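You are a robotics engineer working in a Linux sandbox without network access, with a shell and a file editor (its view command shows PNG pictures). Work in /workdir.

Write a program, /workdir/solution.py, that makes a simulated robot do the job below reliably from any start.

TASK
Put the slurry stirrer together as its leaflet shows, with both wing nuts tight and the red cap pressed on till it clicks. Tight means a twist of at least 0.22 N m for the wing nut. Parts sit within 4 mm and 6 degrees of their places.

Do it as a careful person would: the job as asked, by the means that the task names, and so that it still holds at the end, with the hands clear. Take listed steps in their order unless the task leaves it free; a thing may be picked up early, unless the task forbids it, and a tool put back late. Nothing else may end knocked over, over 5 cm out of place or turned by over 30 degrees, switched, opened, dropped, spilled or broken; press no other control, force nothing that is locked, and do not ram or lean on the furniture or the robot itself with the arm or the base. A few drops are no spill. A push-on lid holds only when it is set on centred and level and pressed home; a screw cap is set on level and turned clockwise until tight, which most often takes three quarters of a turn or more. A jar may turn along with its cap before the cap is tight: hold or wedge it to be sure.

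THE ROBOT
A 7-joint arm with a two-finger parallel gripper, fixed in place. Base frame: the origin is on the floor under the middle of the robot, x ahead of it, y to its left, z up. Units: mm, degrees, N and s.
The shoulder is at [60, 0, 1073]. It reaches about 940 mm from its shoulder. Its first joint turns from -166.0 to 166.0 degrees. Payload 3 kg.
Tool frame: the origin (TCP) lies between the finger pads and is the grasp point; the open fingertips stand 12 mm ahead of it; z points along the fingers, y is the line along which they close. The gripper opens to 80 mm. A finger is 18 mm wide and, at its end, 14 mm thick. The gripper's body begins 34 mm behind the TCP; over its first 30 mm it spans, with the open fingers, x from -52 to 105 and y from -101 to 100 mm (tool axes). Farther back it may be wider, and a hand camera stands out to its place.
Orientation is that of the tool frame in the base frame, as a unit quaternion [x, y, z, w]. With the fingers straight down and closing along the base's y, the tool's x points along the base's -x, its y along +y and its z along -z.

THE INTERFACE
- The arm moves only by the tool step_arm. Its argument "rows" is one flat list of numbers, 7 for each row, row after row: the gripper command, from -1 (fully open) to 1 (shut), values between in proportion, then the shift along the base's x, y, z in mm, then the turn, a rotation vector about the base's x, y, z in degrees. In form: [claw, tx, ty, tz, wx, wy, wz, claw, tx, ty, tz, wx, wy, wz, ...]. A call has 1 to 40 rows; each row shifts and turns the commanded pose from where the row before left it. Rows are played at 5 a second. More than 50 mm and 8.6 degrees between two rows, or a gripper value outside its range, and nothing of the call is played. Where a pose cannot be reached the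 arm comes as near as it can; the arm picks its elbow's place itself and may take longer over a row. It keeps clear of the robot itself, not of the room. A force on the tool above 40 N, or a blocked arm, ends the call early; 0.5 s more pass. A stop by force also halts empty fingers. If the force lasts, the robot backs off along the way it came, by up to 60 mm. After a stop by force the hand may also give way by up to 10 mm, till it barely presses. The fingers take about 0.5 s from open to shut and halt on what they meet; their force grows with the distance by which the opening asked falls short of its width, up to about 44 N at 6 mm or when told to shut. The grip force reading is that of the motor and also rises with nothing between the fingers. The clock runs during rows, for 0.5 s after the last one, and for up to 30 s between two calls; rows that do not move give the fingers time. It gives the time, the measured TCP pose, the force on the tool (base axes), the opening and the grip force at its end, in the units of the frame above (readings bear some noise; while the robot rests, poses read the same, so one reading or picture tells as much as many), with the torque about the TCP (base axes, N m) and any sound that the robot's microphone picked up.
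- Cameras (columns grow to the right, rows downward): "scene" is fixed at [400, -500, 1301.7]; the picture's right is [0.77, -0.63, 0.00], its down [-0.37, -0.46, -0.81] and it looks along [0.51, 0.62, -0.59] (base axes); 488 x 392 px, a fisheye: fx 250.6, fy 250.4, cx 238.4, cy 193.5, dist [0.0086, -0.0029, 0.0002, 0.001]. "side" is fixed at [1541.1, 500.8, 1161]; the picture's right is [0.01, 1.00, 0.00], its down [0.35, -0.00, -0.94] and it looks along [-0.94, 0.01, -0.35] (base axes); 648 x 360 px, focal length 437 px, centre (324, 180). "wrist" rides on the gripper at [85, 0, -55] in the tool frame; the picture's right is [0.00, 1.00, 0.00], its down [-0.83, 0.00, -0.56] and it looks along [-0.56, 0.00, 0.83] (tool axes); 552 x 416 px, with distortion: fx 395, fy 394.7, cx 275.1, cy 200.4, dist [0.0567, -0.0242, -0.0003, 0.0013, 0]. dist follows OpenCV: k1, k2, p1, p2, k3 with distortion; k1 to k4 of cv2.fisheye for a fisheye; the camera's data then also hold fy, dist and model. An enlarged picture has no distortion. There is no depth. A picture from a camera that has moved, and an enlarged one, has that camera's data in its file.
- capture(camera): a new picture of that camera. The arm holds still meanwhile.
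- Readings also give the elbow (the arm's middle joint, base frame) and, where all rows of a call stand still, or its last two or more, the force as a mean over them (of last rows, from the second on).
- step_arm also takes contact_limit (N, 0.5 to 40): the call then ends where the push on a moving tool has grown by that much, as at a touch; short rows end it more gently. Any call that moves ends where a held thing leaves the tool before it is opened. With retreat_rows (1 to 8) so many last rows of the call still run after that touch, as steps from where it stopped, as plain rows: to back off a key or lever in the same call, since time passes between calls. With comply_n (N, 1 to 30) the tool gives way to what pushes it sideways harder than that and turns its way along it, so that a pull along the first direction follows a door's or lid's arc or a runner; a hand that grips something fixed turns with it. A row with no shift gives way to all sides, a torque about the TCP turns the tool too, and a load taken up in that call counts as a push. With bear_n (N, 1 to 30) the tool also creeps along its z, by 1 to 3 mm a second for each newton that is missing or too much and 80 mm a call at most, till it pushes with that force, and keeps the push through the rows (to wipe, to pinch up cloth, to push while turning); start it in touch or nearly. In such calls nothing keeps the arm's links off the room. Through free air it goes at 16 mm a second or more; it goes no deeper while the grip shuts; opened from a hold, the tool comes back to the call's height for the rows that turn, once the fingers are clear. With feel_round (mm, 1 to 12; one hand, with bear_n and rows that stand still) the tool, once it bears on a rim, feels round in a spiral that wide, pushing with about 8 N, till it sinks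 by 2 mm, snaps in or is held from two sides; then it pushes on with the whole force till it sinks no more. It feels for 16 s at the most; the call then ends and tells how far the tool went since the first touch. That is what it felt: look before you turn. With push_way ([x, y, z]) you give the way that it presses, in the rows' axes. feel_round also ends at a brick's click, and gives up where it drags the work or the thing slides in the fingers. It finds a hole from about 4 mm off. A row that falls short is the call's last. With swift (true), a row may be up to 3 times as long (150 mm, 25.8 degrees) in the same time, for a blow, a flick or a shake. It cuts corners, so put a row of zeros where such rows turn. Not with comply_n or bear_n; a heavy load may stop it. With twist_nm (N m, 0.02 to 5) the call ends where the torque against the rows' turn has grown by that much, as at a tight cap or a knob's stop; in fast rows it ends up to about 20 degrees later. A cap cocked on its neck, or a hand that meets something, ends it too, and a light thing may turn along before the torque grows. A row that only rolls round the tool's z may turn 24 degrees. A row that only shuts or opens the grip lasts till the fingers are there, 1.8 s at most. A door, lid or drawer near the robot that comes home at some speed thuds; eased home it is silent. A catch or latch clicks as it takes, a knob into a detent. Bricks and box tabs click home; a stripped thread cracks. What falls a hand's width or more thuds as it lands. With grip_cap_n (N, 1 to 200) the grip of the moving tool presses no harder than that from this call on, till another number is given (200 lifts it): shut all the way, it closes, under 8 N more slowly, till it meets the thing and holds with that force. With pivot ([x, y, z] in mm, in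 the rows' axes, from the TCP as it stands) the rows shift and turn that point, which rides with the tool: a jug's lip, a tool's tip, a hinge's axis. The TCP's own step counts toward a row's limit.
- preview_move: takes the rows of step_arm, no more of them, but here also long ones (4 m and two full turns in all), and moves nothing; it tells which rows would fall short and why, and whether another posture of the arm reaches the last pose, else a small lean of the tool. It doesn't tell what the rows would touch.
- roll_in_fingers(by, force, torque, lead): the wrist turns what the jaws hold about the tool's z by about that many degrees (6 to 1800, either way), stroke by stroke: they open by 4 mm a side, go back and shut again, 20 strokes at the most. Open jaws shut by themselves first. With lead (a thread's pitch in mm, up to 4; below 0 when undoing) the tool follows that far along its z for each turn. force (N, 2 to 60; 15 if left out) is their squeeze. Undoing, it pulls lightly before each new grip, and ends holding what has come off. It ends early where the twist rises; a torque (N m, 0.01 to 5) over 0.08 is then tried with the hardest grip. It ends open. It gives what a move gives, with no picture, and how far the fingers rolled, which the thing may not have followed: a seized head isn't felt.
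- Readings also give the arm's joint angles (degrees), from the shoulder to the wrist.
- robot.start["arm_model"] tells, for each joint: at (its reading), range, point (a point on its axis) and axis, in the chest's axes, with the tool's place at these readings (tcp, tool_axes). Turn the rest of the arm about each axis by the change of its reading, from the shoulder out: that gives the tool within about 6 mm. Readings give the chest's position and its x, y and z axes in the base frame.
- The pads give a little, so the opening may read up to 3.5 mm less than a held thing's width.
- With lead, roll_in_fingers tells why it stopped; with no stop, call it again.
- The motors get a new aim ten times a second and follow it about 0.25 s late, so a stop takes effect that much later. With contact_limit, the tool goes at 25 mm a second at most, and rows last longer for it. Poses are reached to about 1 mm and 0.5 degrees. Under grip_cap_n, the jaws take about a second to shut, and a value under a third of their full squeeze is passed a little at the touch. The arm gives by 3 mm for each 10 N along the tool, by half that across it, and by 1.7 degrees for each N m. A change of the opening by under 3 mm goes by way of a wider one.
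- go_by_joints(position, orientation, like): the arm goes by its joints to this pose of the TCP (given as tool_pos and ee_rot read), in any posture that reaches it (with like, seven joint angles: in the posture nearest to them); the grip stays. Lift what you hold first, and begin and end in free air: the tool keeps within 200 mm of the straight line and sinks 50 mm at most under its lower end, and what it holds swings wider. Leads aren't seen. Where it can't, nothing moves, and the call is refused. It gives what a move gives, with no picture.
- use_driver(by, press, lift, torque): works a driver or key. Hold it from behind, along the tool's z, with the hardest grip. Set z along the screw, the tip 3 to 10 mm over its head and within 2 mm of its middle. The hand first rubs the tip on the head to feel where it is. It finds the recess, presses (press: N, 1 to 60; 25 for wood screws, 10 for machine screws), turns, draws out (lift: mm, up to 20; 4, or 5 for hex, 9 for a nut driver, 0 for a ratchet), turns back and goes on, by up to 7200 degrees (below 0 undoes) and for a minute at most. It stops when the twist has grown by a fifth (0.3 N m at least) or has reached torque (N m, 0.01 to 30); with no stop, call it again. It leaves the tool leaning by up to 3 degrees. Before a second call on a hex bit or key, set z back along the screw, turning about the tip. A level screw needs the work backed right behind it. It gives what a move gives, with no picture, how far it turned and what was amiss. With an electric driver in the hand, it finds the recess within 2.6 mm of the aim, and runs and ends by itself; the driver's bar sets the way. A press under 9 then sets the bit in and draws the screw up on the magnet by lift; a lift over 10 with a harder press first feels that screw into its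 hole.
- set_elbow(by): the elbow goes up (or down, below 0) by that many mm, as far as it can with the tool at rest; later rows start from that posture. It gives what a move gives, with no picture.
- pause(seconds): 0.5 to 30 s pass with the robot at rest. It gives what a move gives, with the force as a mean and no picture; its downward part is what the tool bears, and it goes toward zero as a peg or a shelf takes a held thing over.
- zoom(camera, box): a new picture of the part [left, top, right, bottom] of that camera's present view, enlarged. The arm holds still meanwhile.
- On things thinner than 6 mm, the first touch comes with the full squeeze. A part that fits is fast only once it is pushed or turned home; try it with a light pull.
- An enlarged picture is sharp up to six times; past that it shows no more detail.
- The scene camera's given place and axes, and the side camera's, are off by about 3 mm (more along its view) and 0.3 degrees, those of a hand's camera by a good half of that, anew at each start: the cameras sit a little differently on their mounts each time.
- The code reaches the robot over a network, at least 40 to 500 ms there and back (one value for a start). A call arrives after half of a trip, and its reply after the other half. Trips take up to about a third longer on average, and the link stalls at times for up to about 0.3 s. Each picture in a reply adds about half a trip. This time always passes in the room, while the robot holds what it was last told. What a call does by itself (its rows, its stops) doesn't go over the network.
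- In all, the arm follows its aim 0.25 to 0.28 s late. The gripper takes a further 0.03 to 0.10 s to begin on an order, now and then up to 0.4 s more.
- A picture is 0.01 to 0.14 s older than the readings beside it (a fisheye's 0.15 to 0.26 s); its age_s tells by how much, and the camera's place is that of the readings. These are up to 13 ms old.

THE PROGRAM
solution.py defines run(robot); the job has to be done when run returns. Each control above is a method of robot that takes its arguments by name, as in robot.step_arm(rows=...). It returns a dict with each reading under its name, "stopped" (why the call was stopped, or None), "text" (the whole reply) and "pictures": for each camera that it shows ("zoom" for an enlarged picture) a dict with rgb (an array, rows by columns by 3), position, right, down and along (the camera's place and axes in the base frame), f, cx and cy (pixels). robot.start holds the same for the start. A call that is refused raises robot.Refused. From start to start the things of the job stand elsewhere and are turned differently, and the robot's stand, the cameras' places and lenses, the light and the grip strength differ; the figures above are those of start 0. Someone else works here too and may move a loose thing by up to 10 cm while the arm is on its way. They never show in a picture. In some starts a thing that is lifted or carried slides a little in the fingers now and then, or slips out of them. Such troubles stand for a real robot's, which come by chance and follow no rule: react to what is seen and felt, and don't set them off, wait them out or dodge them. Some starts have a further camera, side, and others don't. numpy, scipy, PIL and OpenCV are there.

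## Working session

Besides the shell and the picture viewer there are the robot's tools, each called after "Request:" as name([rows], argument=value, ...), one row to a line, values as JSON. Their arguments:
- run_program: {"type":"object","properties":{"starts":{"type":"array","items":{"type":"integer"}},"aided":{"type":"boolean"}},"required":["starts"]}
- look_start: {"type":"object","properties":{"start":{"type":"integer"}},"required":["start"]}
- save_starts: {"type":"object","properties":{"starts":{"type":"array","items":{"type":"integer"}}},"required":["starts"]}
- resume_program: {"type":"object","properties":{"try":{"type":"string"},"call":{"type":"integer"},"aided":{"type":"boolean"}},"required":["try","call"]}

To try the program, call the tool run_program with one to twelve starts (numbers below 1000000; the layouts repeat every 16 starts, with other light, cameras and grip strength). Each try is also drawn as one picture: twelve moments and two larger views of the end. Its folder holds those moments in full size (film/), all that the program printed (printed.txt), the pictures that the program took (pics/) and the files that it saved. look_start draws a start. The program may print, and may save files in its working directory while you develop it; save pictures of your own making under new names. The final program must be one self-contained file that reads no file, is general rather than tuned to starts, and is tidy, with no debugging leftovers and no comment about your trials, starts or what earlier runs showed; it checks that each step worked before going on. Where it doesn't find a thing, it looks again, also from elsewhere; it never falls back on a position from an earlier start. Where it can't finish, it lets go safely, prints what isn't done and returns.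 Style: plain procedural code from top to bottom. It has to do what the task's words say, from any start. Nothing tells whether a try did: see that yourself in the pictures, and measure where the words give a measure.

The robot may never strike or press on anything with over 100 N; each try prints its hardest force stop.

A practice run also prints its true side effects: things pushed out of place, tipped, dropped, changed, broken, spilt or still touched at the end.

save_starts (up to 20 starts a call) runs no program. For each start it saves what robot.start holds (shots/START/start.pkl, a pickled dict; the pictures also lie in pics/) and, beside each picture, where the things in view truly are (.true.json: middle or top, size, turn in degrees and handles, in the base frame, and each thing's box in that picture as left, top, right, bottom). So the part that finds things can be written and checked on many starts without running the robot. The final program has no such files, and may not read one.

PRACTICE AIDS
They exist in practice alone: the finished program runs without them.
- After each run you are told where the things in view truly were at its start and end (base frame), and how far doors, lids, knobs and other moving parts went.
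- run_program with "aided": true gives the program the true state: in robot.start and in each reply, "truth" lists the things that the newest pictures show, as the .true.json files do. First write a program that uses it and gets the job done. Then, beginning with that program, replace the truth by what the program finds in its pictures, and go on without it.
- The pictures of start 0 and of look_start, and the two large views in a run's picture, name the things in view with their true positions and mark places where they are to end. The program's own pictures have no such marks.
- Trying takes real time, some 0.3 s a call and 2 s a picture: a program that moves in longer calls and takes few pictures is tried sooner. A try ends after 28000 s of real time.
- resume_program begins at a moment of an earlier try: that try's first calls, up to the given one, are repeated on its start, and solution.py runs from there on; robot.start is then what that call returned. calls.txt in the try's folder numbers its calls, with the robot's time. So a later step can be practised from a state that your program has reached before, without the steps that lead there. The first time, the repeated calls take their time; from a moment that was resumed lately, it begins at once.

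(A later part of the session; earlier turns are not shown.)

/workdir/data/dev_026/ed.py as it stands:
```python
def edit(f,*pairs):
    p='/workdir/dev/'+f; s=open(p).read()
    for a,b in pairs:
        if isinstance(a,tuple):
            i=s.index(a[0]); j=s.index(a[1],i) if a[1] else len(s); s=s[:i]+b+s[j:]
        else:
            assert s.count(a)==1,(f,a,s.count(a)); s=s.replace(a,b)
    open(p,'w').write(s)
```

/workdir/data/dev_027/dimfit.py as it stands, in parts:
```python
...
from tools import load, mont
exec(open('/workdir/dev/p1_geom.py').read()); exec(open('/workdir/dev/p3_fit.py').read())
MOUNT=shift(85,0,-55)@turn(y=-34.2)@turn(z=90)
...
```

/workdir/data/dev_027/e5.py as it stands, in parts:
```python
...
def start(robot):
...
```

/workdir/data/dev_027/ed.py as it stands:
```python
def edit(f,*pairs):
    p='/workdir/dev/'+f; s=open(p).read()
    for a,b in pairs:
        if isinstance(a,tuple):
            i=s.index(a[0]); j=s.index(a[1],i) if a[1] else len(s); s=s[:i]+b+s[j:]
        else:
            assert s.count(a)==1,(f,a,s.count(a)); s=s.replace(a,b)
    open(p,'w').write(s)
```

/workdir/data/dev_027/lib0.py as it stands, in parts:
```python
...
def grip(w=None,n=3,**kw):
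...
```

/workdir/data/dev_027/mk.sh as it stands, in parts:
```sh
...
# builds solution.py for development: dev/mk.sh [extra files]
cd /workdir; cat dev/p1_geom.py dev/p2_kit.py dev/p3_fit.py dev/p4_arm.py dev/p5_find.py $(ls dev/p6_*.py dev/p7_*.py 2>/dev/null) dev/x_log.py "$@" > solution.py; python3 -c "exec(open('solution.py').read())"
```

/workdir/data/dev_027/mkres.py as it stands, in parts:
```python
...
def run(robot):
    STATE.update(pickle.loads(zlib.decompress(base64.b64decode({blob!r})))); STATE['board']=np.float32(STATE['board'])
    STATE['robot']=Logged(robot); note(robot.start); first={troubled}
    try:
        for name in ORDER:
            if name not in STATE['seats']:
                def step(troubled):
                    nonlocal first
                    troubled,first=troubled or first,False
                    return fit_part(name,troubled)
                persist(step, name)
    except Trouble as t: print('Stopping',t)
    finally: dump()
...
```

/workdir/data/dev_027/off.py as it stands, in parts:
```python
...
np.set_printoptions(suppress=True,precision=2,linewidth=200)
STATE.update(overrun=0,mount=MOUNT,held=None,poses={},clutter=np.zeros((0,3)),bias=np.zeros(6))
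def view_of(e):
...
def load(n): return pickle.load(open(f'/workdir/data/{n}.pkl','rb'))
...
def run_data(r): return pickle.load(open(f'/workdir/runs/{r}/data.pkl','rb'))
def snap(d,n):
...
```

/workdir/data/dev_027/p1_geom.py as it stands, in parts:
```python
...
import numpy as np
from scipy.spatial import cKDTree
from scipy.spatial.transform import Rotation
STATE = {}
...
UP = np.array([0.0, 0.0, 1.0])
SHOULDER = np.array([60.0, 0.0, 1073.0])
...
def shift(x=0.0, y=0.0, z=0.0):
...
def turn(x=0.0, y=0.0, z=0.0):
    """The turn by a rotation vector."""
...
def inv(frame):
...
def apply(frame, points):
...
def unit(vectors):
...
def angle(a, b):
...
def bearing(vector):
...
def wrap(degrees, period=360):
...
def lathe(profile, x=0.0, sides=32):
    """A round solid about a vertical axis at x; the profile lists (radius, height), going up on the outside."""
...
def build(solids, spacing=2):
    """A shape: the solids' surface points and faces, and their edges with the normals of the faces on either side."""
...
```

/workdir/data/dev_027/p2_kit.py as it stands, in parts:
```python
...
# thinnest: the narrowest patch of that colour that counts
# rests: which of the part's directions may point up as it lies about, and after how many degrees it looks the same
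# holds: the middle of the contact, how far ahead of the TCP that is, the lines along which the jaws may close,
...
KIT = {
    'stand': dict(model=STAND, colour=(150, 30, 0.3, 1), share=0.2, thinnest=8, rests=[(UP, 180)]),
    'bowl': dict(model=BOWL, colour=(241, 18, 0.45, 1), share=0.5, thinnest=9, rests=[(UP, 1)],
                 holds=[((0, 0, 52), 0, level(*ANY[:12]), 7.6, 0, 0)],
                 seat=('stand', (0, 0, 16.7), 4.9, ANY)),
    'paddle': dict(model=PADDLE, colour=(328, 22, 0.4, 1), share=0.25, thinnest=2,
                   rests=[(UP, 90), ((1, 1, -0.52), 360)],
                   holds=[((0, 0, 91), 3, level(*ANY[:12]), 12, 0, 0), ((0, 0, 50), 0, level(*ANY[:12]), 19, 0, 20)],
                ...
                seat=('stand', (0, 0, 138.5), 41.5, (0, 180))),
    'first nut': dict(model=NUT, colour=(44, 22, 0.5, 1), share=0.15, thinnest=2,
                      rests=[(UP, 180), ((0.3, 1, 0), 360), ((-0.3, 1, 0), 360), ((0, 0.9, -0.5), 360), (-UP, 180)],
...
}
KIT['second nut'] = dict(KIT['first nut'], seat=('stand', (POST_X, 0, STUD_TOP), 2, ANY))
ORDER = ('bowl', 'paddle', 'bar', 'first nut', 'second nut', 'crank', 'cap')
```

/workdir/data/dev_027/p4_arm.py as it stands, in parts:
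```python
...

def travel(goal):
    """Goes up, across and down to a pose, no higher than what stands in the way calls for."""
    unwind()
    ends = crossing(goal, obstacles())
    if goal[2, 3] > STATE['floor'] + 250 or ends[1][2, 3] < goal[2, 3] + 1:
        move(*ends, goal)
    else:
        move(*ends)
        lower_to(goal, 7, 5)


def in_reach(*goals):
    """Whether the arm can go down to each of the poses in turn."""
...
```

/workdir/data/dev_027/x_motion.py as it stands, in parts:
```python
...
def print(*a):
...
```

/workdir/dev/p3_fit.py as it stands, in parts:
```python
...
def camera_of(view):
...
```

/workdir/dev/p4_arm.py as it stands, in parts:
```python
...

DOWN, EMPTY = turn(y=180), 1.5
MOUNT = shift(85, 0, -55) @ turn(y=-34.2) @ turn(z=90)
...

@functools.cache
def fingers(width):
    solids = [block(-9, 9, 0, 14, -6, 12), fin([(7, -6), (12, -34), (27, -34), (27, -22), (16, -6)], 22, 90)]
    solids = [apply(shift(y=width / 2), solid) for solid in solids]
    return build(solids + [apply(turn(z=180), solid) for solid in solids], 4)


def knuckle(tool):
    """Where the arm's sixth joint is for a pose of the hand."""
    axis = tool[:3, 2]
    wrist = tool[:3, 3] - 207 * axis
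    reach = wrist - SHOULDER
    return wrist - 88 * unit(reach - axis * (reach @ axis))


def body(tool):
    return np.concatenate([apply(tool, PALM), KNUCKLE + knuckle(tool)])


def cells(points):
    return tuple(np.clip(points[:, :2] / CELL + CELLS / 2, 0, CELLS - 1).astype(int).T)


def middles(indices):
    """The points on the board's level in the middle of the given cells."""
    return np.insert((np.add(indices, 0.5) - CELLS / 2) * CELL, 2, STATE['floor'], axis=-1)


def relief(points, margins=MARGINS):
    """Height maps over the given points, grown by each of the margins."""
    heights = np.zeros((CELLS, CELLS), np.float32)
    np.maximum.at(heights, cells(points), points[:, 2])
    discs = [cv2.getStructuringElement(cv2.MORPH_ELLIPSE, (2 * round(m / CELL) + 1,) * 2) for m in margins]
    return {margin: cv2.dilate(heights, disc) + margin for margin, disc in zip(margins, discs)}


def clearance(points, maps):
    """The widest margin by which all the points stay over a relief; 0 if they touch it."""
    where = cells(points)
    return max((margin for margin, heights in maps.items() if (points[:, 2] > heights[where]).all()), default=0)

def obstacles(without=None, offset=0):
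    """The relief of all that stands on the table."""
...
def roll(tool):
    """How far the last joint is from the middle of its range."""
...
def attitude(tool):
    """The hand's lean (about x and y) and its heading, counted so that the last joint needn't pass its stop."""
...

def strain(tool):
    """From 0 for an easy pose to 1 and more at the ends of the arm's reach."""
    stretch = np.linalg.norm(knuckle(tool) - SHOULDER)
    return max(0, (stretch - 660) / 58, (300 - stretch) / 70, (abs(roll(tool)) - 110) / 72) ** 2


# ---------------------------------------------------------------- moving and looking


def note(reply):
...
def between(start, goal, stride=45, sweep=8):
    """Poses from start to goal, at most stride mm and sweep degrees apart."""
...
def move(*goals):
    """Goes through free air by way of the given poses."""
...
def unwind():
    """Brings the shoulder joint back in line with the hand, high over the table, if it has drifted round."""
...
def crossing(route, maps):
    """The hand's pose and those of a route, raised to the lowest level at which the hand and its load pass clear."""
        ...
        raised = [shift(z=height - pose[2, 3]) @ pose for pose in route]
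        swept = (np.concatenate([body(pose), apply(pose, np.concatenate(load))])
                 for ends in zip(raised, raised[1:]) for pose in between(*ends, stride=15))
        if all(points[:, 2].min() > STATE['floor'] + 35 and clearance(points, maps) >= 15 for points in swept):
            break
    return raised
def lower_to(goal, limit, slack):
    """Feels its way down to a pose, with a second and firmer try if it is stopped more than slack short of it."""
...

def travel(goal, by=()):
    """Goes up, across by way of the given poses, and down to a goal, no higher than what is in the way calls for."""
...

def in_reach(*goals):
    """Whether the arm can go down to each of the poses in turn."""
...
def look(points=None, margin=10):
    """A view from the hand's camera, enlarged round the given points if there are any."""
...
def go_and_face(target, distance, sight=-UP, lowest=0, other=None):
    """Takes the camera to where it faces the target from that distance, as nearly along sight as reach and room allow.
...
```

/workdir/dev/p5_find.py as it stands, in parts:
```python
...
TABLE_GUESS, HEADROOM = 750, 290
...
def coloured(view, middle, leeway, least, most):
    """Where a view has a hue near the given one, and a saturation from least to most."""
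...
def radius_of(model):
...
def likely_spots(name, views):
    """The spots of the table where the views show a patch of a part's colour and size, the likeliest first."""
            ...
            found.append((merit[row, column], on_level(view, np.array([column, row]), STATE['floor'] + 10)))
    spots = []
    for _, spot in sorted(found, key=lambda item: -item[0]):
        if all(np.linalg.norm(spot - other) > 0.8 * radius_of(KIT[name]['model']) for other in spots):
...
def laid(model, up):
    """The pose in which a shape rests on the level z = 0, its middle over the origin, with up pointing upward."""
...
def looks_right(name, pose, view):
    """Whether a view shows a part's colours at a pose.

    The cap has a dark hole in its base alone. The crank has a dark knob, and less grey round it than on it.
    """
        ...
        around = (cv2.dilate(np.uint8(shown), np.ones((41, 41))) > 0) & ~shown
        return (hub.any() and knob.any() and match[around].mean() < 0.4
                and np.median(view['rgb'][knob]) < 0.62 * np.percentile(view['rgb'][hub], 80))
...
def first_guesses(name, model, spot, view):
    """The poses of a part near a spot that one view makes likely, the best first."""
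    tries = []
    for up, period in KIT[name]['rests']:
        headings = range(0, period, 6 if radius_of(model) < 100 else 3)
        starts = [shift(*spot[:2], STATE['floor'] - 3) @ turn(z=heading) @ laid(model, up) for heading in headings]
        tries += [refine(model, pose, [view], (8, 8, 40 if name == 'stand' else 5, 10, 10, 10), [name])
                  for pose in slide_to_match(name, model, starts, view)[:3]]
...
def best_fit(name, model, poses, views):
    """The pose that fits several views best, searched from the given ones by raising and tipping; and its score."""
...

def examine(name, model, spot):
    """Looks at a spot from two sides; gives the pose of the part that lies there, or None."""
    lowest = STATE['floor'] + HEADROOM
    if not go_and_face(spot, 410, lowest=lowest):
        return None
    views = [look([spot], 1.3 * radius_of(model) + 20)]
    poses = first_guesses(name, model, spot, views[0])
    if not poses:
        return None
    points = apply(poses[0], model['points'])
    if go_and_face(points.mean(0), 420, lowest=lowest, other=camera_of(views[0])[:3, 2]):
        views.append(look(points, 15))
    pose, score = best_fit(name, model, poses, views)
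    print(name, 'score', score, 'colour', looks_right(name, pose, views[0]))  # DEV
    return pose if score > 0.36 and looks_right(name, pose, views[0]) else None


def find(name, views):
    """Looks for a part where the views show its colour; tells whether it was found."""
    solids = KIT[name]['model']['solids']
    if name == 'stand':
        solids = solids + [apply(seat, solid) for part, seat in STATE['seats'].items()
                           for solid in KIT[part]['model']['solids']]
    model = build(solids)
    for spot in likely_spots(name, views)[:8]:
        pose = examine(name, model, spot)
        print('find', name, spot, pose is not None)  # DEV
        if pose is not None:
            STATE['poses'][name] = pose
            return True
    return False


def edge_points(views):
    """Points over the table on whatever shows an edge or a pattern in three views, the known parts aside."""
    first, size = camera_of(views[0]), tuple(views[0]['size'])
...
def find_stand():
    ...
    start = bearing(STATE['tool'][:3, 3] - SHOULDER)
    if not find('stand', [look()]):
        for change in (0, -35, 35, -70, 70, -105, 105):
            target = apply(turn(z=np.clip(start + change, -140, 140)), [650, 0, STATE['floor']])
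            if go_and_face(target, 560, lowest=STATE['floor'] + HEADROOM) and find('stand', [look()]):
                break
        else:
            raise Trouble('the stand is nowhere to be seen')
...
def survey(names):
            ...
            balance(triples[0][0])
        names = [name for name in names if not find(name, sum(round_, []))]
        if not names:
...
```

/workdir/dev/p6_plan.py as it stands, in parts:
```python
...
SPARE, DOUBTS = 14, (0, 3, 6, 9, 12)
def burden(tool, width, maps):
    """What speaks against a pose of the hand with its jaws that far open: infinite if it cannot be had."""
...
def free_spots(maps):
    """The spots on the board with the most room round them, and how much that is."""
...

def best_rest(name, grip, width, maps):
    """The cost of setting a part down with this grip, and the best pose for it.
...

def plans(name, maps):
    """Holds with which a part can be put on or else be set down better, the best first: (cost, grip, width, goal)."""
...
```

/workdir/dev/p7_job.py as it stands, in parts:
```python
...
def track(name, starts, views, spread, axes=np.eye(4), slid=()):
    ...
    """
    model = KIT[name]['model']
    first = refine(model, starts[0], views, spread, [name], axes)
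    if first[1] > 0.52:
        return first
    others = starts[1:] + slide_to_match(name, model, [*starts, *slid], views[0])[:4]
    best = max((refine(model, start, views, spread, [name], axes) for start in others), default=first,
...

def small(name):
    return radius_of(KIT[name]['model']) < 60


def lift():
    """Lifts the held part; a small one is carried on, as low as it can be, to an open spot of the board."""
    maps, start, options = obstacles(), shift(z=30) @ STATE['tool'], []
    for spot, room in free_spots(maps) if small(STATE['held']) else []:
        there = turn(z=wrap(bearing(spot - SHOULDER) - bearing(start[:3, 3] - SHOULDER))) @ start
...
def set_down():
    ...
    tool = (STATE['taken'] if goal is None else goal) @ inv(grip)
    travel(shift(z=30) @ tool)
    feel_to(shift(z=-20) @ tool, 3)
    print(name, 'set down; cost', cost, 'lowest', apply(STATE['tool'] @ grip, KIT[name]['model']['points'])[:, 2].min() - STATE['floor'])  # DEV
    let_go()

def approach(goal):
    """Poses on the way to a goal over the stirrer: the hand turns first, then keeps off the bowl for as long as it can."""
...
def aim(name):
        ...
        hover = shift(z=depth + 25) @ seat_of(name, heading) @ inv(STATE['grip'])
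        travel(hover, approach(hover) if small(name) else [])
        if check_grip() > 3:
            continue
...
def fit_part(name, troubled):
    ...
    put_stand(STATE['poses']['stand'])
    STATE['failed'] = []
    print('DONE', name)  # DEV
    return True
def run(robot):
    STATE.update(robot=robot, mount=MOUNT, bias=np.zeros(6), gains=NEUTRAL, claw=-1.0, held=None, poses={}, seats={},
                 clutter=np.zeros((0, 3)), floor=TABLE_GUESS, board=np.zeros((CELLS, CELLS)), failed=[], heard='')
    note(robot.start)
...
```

View /workdir/v/a.png

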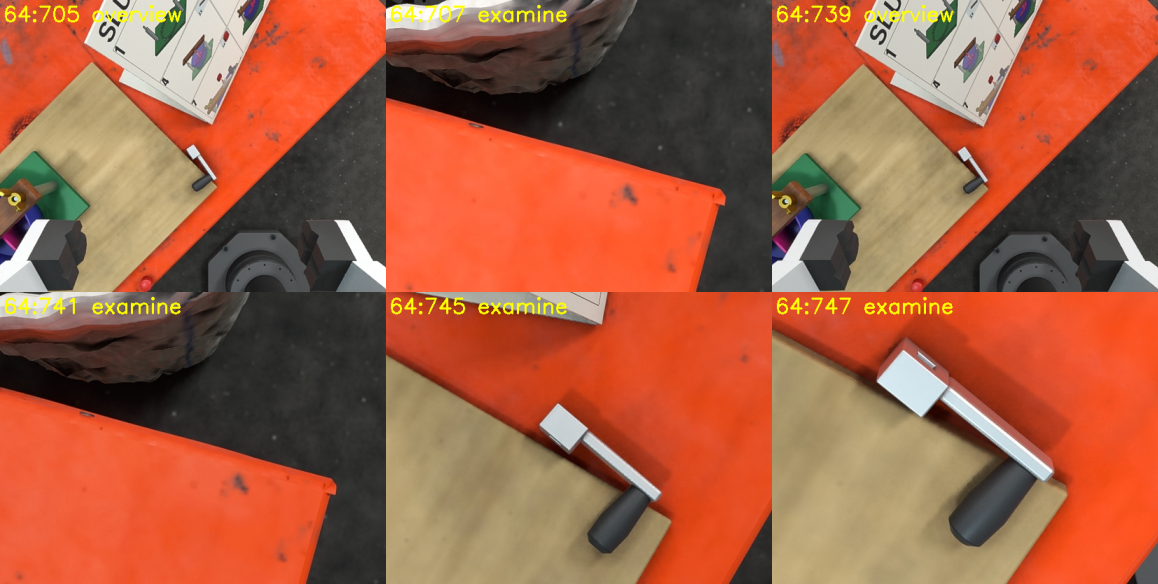

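```bash
cd /workdir; awk '$1>=193 && $1<=199' runs/031_start66/out.txt | cut -c1-330; sed -n 193,200p runs/031_start66/calls.txt;  awk '$1>=676 && $1<=683' runs/027_start38/out.txt | cut -c1-250; cat > /tmp/t.py <<'E'
exec(open('/workdir/dev/off.py').read())
for r,a,b in(('031_start66',193,201),('027_start38',676,684)):
    d=run_data(r); snap(d,max(k for k in d['snap'] if k<=a+3)); S=STATE['poses']['stand']
    for j in d['joints']:
        if a<=j[0]<=b: print(j[0],j[1],apply(inv(S),j[2]).round(),j[3],apply(inv(S),j[4]).round())
    print('goal',apply(inv(S),STATE['taken'][:3,3]))
print([(a['range']) for a in pickle.load(open(sorted(__import__('glob').glob('/workdir/shots/*/start.pkl'))[0],'rb'))['arm_model']['joints']])
E
python3 /tmp/t.py
```

```text
 193  353 paddle hold 12 [ 4.  4. 91.] cost 112.07 doubt 0 pick [ 28. -33. 220.] place [ 12.  46. 165.] at [ 251. -147.   12.] tilt 20
 198  380 The paddle: the hand met something on its way down.
193 358.6 s preview_move
194 360.2 s step_arm
195 367.4 s step_arm
196 376.0 s step_arm
197 378.4 s step_arm
198 380.1 s step_arm
199 381.2 s step_arm
200 382.8 s step_arm
 676 1314    crank colour 0.00 0.28
 676 1314 crank score 0.59 colour True
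 676 1314    crank colour 0.00 0.28
 676 1314 find crank [429.59 405.25 769.4 ] True
 677 1314 crank hold 19 [55.  8. 36.] cost 126.42 doubt 0 pick [ 34. -37. 220.] place [ 32.  19. 120.] at [224. -92.  -0.] tilt 0
 682 1343 The crank: the hand met something on its way down.
194 360.2 [ 229. -181.  345.] [48.7, -19.0, -14.3, 131.6, -6.4, 76.8, -7.2] [ 157. -614.  638.]
195 367.4 [ 224. -142.  346.] [67.3, -38.4, -42.1, 158.1, -56.1, 14.6, -148.0] [ 241. -703.  599.]
196 376.0 [ 224. -143.  186.] [7.3, -0.1, 18.7, 166.6, -20.0, -30.4, -173.3] [ 159. -509.  629.]
197 378.4 [ 225. -142.  164.] [-32.6, 8.9, 63.0, 166.5, -2.3, -32.4, -191.1] [ 203. -496.  618.]
198 380.1 [ 224. -143.  153.] [-33.7, 14.0, 66.4, 165.9, 6.8, -32.9, -200.4] [ 229. -491.  611.]
199 381.2 [ 224. -143.  153.] [-33.7, 13.9, 66.4, 165.9, 6.7, -32.9, -200.4] [ 229. -491.  611.]
200 382.8 [ 225. -142.  214.] [-42.3, -11.7, 59.3, 160.3, -58.7, -28.2, -136.4] [ 106. -514.  632.]
201 384.5 [ 224. -141.  338.] [-20.7, -19.7, 34.9, 136.6, -122.1, -32.8, -67.5] [  75. -560.  635.]
goal [232.16 -55.78  44.57]
678 1327.7 [324. -69. 322.] [66.0, 2.2, -27.8, 115.7, -9.5, 59.0, -106.7] [ 241. -543.  626.]
679 1332.4 [ 252. -120.  321.] [6.7, -13.9, 22.6, 149.0, -65.8, -15.3, -117.2] [ 210. -620.  638.]
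680 1340.2 [ 251. -119.  214.] [54.1, 4.9, -10.7, 158.0, 0.3, -33.0, -176.2] [ 232. -524.  623.]
681 1341.5 [ 252. -119.  208.] [53.6, 5.7, -10.6, 157.8, -0.8, -32.9, -175.2] [ 235. -523.  620.]
682 1342.9 [ 252. -119.  202.] [53.6, 6.7, -10.5, 157.5, -0.8, -33.1, -175.2] [ 232. -518.  618.]
683 1344.1 [ 252. -119.  202.] [53.6, 6.7, -10.5, 157.5, -0.8, -33.1, -175.2] [ 232. -518.  618.]
684 1345.5 [ 251. -118.  263.] [54.1, -5.1, -9.0, 157.7, 6.5, -21.8, -182.1] [ 242. -582.  634.]
goal [199.78 -79.28   9.65]Traceback (most recent call last):
  File "/tmp/t.py", line 7, in <module>
    print([(a['range']) for a in pickle.load(open(sorted(__import__('glob').glob('/workdir/shots/*/start.pkl'))[0],'rb'))['arm_model']['joints']])
                                 ~~~~~~~~~~~~~~~~~~~~~~~~~~~~~~~~~~~~~~~~~~~~~~~~~~~~~~~~~~~~~~~~~~~~~~~~~~~~~~~~~~~~~~~~~~~~~~~~~~~~~^^^^^^^^^^
KeyError: 'joints'
```

```bash
cd /workdir; python3 - <<'E'
exec(open('dev/ed.py').read())
edit('p4_arm.py',(("def strain","\n\n# -----"),'''def strain(tool):
    """From 0 for an easy pose to 1 and more at the ends of the arm's reach and of its wrist's bend and roll."""
    reach = knuckle(tool) - SHOULDER
    stretch, outward = np.linalg.norm(reach), unit(reach * [1, 1, 0])
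    corner = np.arccos(np.clip((stretch ** 2 + FOREARM ** 2 - UPPER_ARM ** 2) / (2 * stretch * FOREARM), -1, 1))
    bend = np.degrees(np.arcsin(reach[2] / stretch) - corner - np.arctan2(tool[2, 2], tool[:3, 2] @ outward))
    STATE['bend'] = bend  # DEV
    return max(0, (stretch - 660) / 58, (300 - stretch) / 70, (20 - bend) / 28, (abs(roll(tool)) - 110) / 72) ** 2
'''),("DOWN, EMPTY = turn(y=180), 1.5","DOWN, EMPTY, UPPER_ARM, FOREARM = turn(y=180), 1.5, 327, 393"))
E
cat > /tmp/t.py <<'E'
exec(open('/workdir/dev/off.py').read())
import glob
R=[]
for f in sorted(glob.glob('/workdir/runs/0[23][179]*/data.pkl')):
    d=pickle.load(open(f,'rb'))
    if 'joints' not in d: continue
    J={j[0]:j for j in d['joints']}
    for e in d['log']:
        if e['n']-1 in J:
            p=e['pic']; c=shift(*p['position']); c[:3,:3]=np.c_[p['right'],p['down'],p['along']]; t=c@inv(MOUNT); s=strain(t); j=J[e['n']-1][3]
            R.append((STATE['bend'],j[5],j[4],s,angle(t[:3,2],-UP)))
R=np.array(R); print(len(R))
for lo in range(-30,160,15):
    m=(R[:,0]>=lo)&(R[:,0]<lo+15)
    if m.any(): print(lo,m.sum(),np.percentile(R[m,1],[0,10,50,90,100]),np.abs(R[m,2]).max())
for r,n,att,pos in(('031_start66',193,(28,-33,220),(225,-142,153)),('027_start38',677,(34,-37,220),(252,-119,202))):
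    d=run_data(r); snap(d,n); t=shift(*apply(STATE['poses']['stand'],pos))@turn(*att[:2])@turn(z=att[2])@DOWN; print(strain(t),STATE['bend'],strain(shift(z=-60)@t),STATE['bend'])
E
python3 /tmp/t.py
```

```text
2711
-30 1 [-24.1 -24.1 -24.1 -24.1 -24.1] 33.0
-15 3 [-20.7  -16.3    1.3    3.38   3.9 ] 130.0
0 24 [-10.4    2.53   6.3   15.71  17.8 ] 79.3
15 63 [ 3.1   4.62  9.7  19.22 25.8 ] 68.1
30 248 [18.2  22.6  31.4  38.76 64.1 ] 72.6
45 783 [33.4 36.4 44.  54.2 83.9] 74.4
60 708 [48.3  51.9  58.   64.63 82.7 ] 69.9
75 444 [58.2  64.7  71.9  79.87 89.2 ] 62.2
90 221 [ 74.   81.5  87.1  94.1 101.6] 56.4
105 169 [ 89.5   95.6  102.6  108.36 114.4 ] 57.2
120 43 [105.7  107.74 112.   116.74 117.6 ] 38.0
135 2 [141.1  141.16 141.4  141.64 141.7 ] 20.8
2.4963606984735085 -24.239651757255395 3.9137886800222206 -35.39323356816626
2.3778585176584106 -23.17685812844879 3.606929770491719 -33.17737244416564
```

```bash
cd /workdir; python3 - <<'E'
exec(open('dev/ed.py').read())
edit('p1_geom.py',("from scipy.spatial import cKDTree","from scipy.spatial import ConvexHull, cKDTree"))
edit('p4_arm.py',("    STATE['bend'] = bend  # DEV\n",""),
("""        swept = (np.concatenate([body(pose), apply(pose, np.concatenate(load))])
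                 for ends in zip(raised, raised[1:]) for pose in between(*ends, stride=15))
        if all(points[:, 2].min() > STATE['floor'] + 35 and clearance(points, maps) >= 15 for points in swept):
""","""        swept = ((points, margin) for ends in zip(raised, raised[1:]) for pose in between(*ends, stride=15)
                 for points, margin in ((body(pose), 15), (apply(pose, np.concatenate(load)), 9)))
        if all(points[:, 2].min() > STATE['floor'] + 35 and clearance(points, maps) >= margin for points, margin in swept):
"""),
(("def travel","def in_reach"),'''def travel(goal):
    """Goes up, across and down to a pose, no higher than what stands in the way calls for."""
    unwind()
    raised = crossing([goal], obstacles())
    if goal[2, 3] > STATE['floor'] + 250 or raised[-1][2, 3] < goal[2, 3] + 1:
        move(*raised, goal)
    else:
        move(*raised)
        lower_to(goal, 7, 5)


'''))
edit('p2_kit.py',
("thinnest=9, rests=[(UP, 1)],","thinnest=9, entry=0,\n                 rests=[(UP, 1), ((0.35, 0, 1), 360), ((0.8, 0, 1), 360), ((1, 0, 0.29), 360)],"),
("""thinnest=2,
                   rests=[(UP, 90), ((1, 1, -0.52), 360)],""","""thinnest=2, entry=0,
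                   rests=[(UP, 90), ((0.5, 0.5, 1), 360), ((1, 1, 0.5), 360), ((1, 1, -0.52), 360)],"""),
("""thinnest=9,
                rests=[(UP, 180), ((0, 0.35, 1), 360), ((0, 1, 0), 180)],""","""thinnest=9, heights=(0, 90),
                rests=[(UP, 180), ((0, 0.35, 1), 360), ((0.4, 0, 1), 360), ((0, 1, 0), 180)],"""),
("share=0.15, thinnest=2,","share=0.15, thinnest=2, entry=-90,"),
("dict(KIT['first nut'], seat","dict(KIT['first nut'], entry=90, seat"),
("# rests: which","# heights: how far over the board it may lie\n# entry: the side of the stand, counted from its front, from which it is brought in\n# rests: which"))
edit('p5_find.py',
("""    spots = []
    for _, spot in sorted(found, key=lambda item: -item[0]):""","""    if 'stand' in STATE['poses']:
        found = [(merit / (1 + (np.linalg.norm(spot - STATE['poses']['stand'][:3, 3]) / 450) ** 6), spot)
                 for merit, spot in found]
    spots = []
    for _, spot in sorted(found, key=lambda item: -item[0]):"""),
("The crank has a dark knob, and less grey round it than on it.","The grey crank has a dark knob, and lies on something coloured."),
("match[around].mean() < 0.4","coloured(view, 0, 180, 0.2, 1)[around].mean() > 0.6"),
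("""    for up, period in KIT[name]['rests']:
""","""    for (up, period), height in itertools.product(KIT[name]['rests'], KIT[name].get('heights', [0])):
"""),
("""        starts = [shift(*spot[:2], STATE['floor'] - 3) @ turn(z=heading) @ laid(model, up) for heading in headings]
""","""        place, rest = shift(*spot[:2], STATE['floor'] + height - 3), laid(model, up)
        starts = [place @ turn(z=heading) @ rest for heading in headings]
"""),
(("def examine","def edge_points"),'''def examine(name, model, spot):
    """Looks at a spot from two sides; gives the score and the pose of the best fit of a part there."""
    lowest = STATE['floor'] + HEADROOM
    if not go_and_face(spot, 410, lowest=lowest):
        return 0, None
    views = [look([spot], 1.3 * radius_of(model) + 20)]
    poses = first_guesses(name, model, spot, views[0])
    if not poses:
        return 0, None
    points = apply(poses[0], model['points'])
    if go_and_face(points.mean(0), 420, lowest=lowest, other=camera_of(views[0])[:3, 2]):
        views.append(look(points, 15))
    pose, score = best_fit(name, model, poses, views)
    print(name, 'score', score, 'colour', looks_right(name, pose, views[0]), 'tilt', round(angle(pose[:3, 2], UP)))  # DEV
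    return score * looks_right(name, pose, views[0]), pose


def find(name, spots):
    """Looks for a part at one spot after another, until it is beyond doubt; tells whether it was found."""
    solids = KIT[name]['model']['solids']
    if name == 'stand':
        solids = solids + [apply(seat, solid) for part, seat in STATE['seats'].items()
                           for solid in KIT[part]['model']['solids']]
    model, best = build(solids), (0.36, None)
    for spot in spots[:8]:
        best = max(best, examine(name, model, spot), key=lambda item: item[0])
        print('find', name, spot, best[0])  # DEV
        if best[0] > 0.45:
            break
    if best[1] is not None:
        STATE['poses'][name] = best[1]
    return best[1] is not None


'''),
("if not find('stand', [look()]):","if not find('stand', likely_spots('stand', [look()])):"),
("""            if go_and_face(target, 560, lowest=STATE['floor'] + HEADROOM) and find('stand', [look()]):
                break""","""            go_and_face(target, 560, lowest=STATE['floor'] + HEADROOM)
            if find('stand', likely_spots('stand', [look()])):
                break"""),
("if not find(name, sum(round_, []))]","if not find(name, likely_spots(name, sum(round_, [])))]"))
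edit('p6_plan.py',(("def best_rest","def plans"),'''@functools.cache
def tumbles(name):
    """Directions of a part that may point up as it is let go, and for each how badly it then comes to rest."""
    points = KIT[name]['model']['points']
    corners = points[ConvexHull(points).vertices] - points.mean(0)
    tilts = np.radians(np.arange(8, 180, 8))
    ups = starts = np.r_[[UP], lathe(zip(np.sin(tilts), np.cos(tilts)), sides=24).reshape(-1, 3)]
    for _ in range(150):
        lowest = corners[(ups @ corners.T).argmin(1)]
        ups = unit(ups + 0.02 * unit(lowest - ups * (lowest * ups).sum(1, keepdims=True)))
    tilt, fall = np.degrees(np.arccos(np.clip([ups[:, 2], (ups * starts).sum(1)], -1, 1)))
    near = starts @ starts.T > 0.97
    return starts, 1.5 * near @ tilt / near.sum(1) + 0.8 * fall


def rests_for(name, grip, width):
    """The few best poses, over the origin, in which a part can be let go from a grip; each with its cost."""
    model, tips, found = KIT[name]['model'], apply(inv(grip), fingers(round(width + SPARE))['points']), []
    ups, costs = tumbles(name)
    leans = np.degrees(np.arccos(np.clip(-ups @ grip[2, :3], -1, 1)))
    drops = np.maximum((ups @ model['points'][::5].T).min(1) - (ups @ tips.T).min(1), 0)
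    costs = costs + 0.3 * leans + 5 * drops + sum(30 * (ups @ up > 0.95) for up in STATE['tried'])
    for index in np.argsort(costs):
        if leans[index] < 54 and drops[index] < 8 and all(pose[2, :3] @ ups[index] < 0.97 for _, pose in found):
            found.append((costs[index], laid(model, ups[index])))
            if len(found) == 5:
                break
    return found


def best_rest(name, grip, width, maps):
    """The cost of setting a part down with this grip so that it ends as upright as can be, and the pose for that."""
    best, spots = (np.inf, None), free_spots(maps)
    picked = STATE['tool'] if STATE['held'] else STATE['taken'] @ inv(grip)
    for rest_cost, pose in rests_for(name, grip, width):
        for (spot, _), heading in itertools.product(spots, range(0, 360, 30)) if rest_cost < best[0] else ():
            goal = shift(*spot) @ turn(z=heading) @ pose
            points = apply(goal, KIT[name]['model']['points'][::9])
            way = np.linalg.norm((spot - picked[:3, 3])[:2]) + abs(attitude(goal @ inv(grip))[2] - attitude(picked)[2])
            cost = rest_cost + 0.04 * way
            if pose[2, 2] < 0.5:
                cost += 0.2 * angle(goal[:2, 2], (SHOULDER - spot)[:2])
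            room = cost < best[0] and STATE['board'][cells(points)].min() > 8 and clearance(points, maps)
            if room:
                cost += 400 / room + burden(goal @ inv(grip), width + SPARE, maps)
                best = min(best, (cost, goal), key=lambda option: option[0])
    return best


'''))
edit('p7_job.py',
("""    travel(shift(z=30) @ tool)
""","""    if angle((tool @ grip)[:3, 2], UP) > 20:
        STATE['tried'].append((tool @ grip)[2, :3])
    travel(shift(z=30) @ tool)
"""),
("'lowest', apply","'up', (tool @ grip)[2, :3], 'lowest', apply"),
(("def approach","def aim"),'''def approach(name, goal):
    """Turns the held part like its goal and carries it round the stirrer, low, to the side from which it goes in."""
    stand = STATE['poses']['stand']
    start, end = (apply(inv(stand), pose[:3, 3]) for pose in (STATE['tool'], goal))
    first = wrap(bearing(start) + 90)
    last = KIT[name].get('entry', first)
    arc = np.linspace((np.linalg.norm(start[:2]), first), (140, last), 1 + int(np.ceil(abs(last - first) / 30)))
    places = [apply(turn(z=heading), [0, -radius, start[2]]) for radius, heading in arc]
    route = [pose for pose in (shift(*stand[:3, :3] @ (place - end)) @ goal for place in places) if strain(pose) < 0.7]
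    if route and np.linalg.norm((start - end)[:2]) > 60:
        move(*crossing(route, obstacles()))


'''),
("        travel(hover, approach(hover) if small(name) else [])\n","        approach(name, hover)\n        travel(hover)\n"),
("""        model = KIT[name]['model']
        pose = examine(name, model, apply(STATE['poses'].pop(name), model['points']).mean(0))
        if pose is not None:
            STATE['poses'][name] = pose
""","""        find(name, [apply(STATE['poses'].pop(name), KIT[name]['model']['points']).mean(0)])
"""),
("    STATE['failed'] = []\n","    STATE.update(failed=[], tried=[])\n"),
("failed=[], heard='')","failed=[], tried=[],\n                 heard='', overrun=0)"),
("def small(name):\n    return radius_of(KIT[name]['model']) < 60\n\n\n",""),
("if small(STATE['held']) else []","if radius_of(KIT[STATE['held']]['model']) < 60 else []"))
E
sed -i 's/STATE.update(overrun=0,/STATE.update(tried=[],overrun=0,/' dev/off.py; sed -i "s/^    STATE.update(pickle.loads(zlib.decompress(base64/    STATE['tried']=[]; STATE.update(pickle.loads(zlib.decompress(base64/" dev/mkexp.py dev/mkres.py
cat > /tmp/t.py <<'E'
exec(open('/workdir/dev/off.py').read())
for name in ('first nut','crank','cap','paddle','bowl','bar'):
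    t=time.time(); ups,c=tumbles(name); print(name,KIT[name]['model']['points'].mean(0),round(time.time()-t,2))
    for k in {'first nut':(0,6),'crank':(0,6,12),'cap':(0,),'paddle':(0,3),'bowl':(0,),'bar':(6,)}[name]: print('   az',k*15,c[1:].reshape(-1,24)[:,k].round().astype(int))
for r,n,name in(('031_start68',640,'crank'),('031_start68',662,'crank'),('031_start66',171,'paddle'),('031_start66',260,'paddle'),('029_start49',236,'first nut'),('029_start49',259,'first nut'),('029_start49',304,'first nut'),('029_start49',182,'first nut'),('031_start64',748,'crank'),('029_start56',446,'cap'),('029_start56',471,'cap')):
    d=run_data(r); snap(d,n); STATE['failed']=[]; p=STATE['taken']=STATE['poses'][name]; t=time.time()
    for doubt in (0,6,12):
        offsets = (STATE['clutter'] - p[:3, 3]) * [1, 1, 0]; away = unit(offsets[np.linalg.norm(offsets, axis=1) < 90].sum(0))
        P=plans(name,obstacles(name,doubt*away))
        if P: break
    c,g,w,goal=P[0]; print(r[-2:],n,name,'lay',p[2,:3],'cost',round(c),'w',w,inv(g)[:3,3].round(),'pick',attitude(p@inv(g)).round(),'place',attitude(goal@inv(g)).round(),'up',goal[2,:3],round(angle(goal[2,:3],UP)),'%.1fs'%(time.time()-t))
E
python3 /tmp/t.py
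```

```text
first nut [ 0.    0.   11.38] 0.02
   az 0 [  7  14  19  47  41  67 102 109  87  92  99 106 111 190 237 258 256 269 267 281 275 264]
   az 90 [  7  14  19  72 131 169 162 155 149 142 136 154 172 179 178 185 191 196 204 231 265 267]
crank [31.49 -0.   11.93] 0.03
   az 0 [  8  13  20  27  32  39  47  53 105  99 169 245 271 263 256 250 243 238 231 235 242 248]
   az 90 [  7  14  21  43  67 129 158 152 146 140 135 139 146 151 158 164 171 185 201 228 244 251]
   az 180 [  6  13  20  26  33  39  46  79 102 140 134 139 146 151 158 164 216 225 245 266 262 255]
cap [0.   0.   7.89] 0.03
   az 0 [  7  14  19  27  32  59 135 156 149 142 136 140 145 153 175 216 221 235 276 286 278 273]
paddle [ 0.    0.   28.26] 0.04
   az 0 [  7  14  20  27  33  39 116 104 118 118 145 174 188 178 175 178 185 190 197 202 208 219]
   az 45 [  7  14  20  27  33  56 115 133 127 121 142 163 173 167 174 180 187 193 199 205 213 219]
bowl [ 0.    0.   29.98] 0.06
   az 0 [  7  14  19  27  32  39  67  96 112 116 121 129 134 173 285 311 304 299 291 286 278 273]
bar [-0.   -0.    7.06] 0.02
   az 90 [  7  14  23  33  47  56  77  93 112 131 135 145 155 172 196 225 241 262 280 284 279 272]
68 640 crank lay [ 0.44 -0.01 -0.9 ] cost 262 w 21.8 [ 2. -0.  2.] pick [  0.   4. 176.] place [-42.  29.  97.] up [-0.29 -0.51 -0.81] 144 19.2s
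68 662 crank lay [ 0.44  0.   -0.9 ] cost 244 w 19 [59. -1. 28.] pick [ 23. -15.  42.] place [-12.  48.  34.] up [0.98 0.   0.17] 80 33.1s
66 171 paddle lay [ 0.58  0.75 -0.31] cost 115 w 12 [ 4.  4. 90.] pick [  7.  19. 139.] place [-51. -10. 113.] up [0.32 0.56 0.77] 40 4.0s
66 260 paddle lay [ 0.66  0.66 -0.36] cost 122 w 12 [ 8.  7. 88.] pick [26. -1. 53.] place [-43.  25.  60.] up [0.56 0.32 0.77] 40 4.1s
49 236 first nut lay [-0.01  0.89 -0.45] cost 218 w 42 [-0.  8. 15.] pick [  2.   4. 144.] place [-21.  12.  60.] up [0.   1.   0.03] 88 29.6s
49 259 first nut lay [ 0.01  0.89 -0.45] cost 206 w 42 [ 0.  8. 15.] pick [ 3. -2. 59.] place [-21.  12.  60.] up [0.   1.   0.03] 88 42.3s
49 304 first nut lay [ 0.31  0.95 -0.01] cost 117 w 42 [ 2.  7. 19.] pick [13. -8. 59.] place [-41. -32. 137.] up [0.   0.41 0.91] 24 12.4s
49 182 first nut lay [-0.31  0.95 -0.01] cost 387 w 41.88948022393673 [-3.  6. 10.] pick [ 16.   0. 270.] place [-19.   1.  79.] up [-0.26  0.97  0.03] 88 1.7s
64 748 crank lay [0.07 0.99 0.1 ] cost 124 w 19 [55.  8. 36.] pick [-34. -20. 126.] place [ 39.  22. 120.] up [0. 0. 1.] 0 5.3s
56 446 cap lay [-0.03 -0.   -1.  ] cost 244 w 22 [-4. -4. -1.] pick [-36. -36. 136.] place [ -6.  23. 195.] up [-0.69 -0.69 -0.24] 104 73.8s
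56 471 cap lay [-0.05  1.    0.01] cost 97 w 22 [-1.  7. 11.] pick [  2.  15. 181.] place [-41. -30. 124.] up [0.   0.41 0.91] 24 20.4s
```

```bash
cd /workdir && ls dev runs | head -100 && wc -l dev/p*.py
```

```text
dev:
c1.py
c2.py
d1.py
d2.py
d3.py
dimfit.py
e1.py
e10.py
e11.py
e2.py
e3.py
e4.py
e5.py
e6.py
e7.py
e8.py
e9.py
ed.py
ev.sh
lg.sh
lib0.py
ls.sh
mk.sh
mkexp.py
mkres.py
mount8.pkl
off.py
old_experiment.py
p1_geom.py
p2_kit.py
p3_fit.py
p4_arm.py
p5_find.py
p6_plan.py
p7_job.py
t_board.py
t_cal.py
t_cl.py
t_col.py
t_err.py
t_exam.py
t_hand.py
t_hold.py
t_hold2.py
t_knob.py
t_list.py
t_mask.py
t_plan.py
t_rank.py
t_search.py
t_show.py
t_stereo.py
t_sweep.py
t_sweep2.py
tools.py
tr.sh
x_drop.py
x_log.py
x_motion.py
x_run.py

runs:
002_start1
004_start1
005_start1
006_start8
007_start8
008_start8
009_start8
010_start8
011_start8
012_start1
012_start12
012_start5
012_start8
013_start10
013_start11
013_start13
013_start14
013_start15
013_start2
013_start3
013_start4
013_start6
013_start7
013_start8
013_start9
014_start0
014_start10
014_start12
015_start0
016_start17
016_start18
016_start19
016_start20
016_start21
016_start22
016_start23
016_start24
  127 dev/p1_geom.py
   75 dev/p2_kit.py
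  139 dev/p3_fit.py
  258 dev/p4_arm.py
  298 dev/p5_find.py
  174 dev/p6_plan.py
  392 dev/p7_job.py
 1463 total
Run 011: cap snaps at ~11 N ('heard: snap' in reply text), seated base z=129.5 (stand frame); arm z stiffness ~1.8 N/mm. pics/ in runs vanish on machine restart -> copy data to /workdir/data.
Design: obstacles from wrist stereo (SGBM), not from fixed furniture positions. Pieces: p4_arm, p5_find, p6_plan, p7_job.
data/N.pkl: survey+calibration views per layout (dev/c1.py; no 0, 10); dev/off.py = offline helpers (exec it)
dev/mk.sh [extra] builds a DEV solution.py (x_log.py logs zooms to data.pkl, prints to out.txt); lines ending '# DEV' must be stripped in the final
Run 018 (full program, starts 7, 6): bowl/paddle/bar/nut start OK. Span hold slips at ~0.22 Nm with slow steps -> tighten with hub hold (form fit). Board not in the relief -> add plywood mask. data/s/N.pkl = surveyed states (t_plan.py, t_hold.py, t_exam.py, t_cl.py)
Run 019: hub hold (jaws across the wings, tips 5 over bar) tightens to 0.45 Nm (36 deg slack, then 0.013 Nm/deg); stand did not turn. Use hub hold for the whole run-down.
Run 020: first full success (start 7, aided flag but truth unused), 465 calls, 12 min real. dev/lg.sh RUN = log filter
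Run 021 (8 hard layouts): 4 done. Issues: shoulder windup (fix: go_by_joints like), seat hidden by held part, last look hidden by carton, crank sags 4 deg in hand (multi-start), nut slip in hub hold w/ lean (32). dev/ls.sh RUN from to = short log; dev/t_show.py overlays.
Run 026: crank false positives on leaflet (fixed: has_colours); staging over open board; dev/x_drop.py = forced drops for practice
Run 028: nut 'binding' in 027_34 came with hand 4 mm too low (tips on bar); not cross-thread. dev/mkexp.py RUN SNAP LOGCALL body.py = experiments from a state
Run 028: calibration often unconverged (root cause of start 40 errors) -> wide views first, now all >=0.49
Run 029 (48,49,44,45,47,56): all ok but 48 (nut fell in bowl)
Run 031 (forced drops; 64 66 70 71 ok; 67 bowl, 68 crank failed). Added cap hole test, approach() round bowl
```

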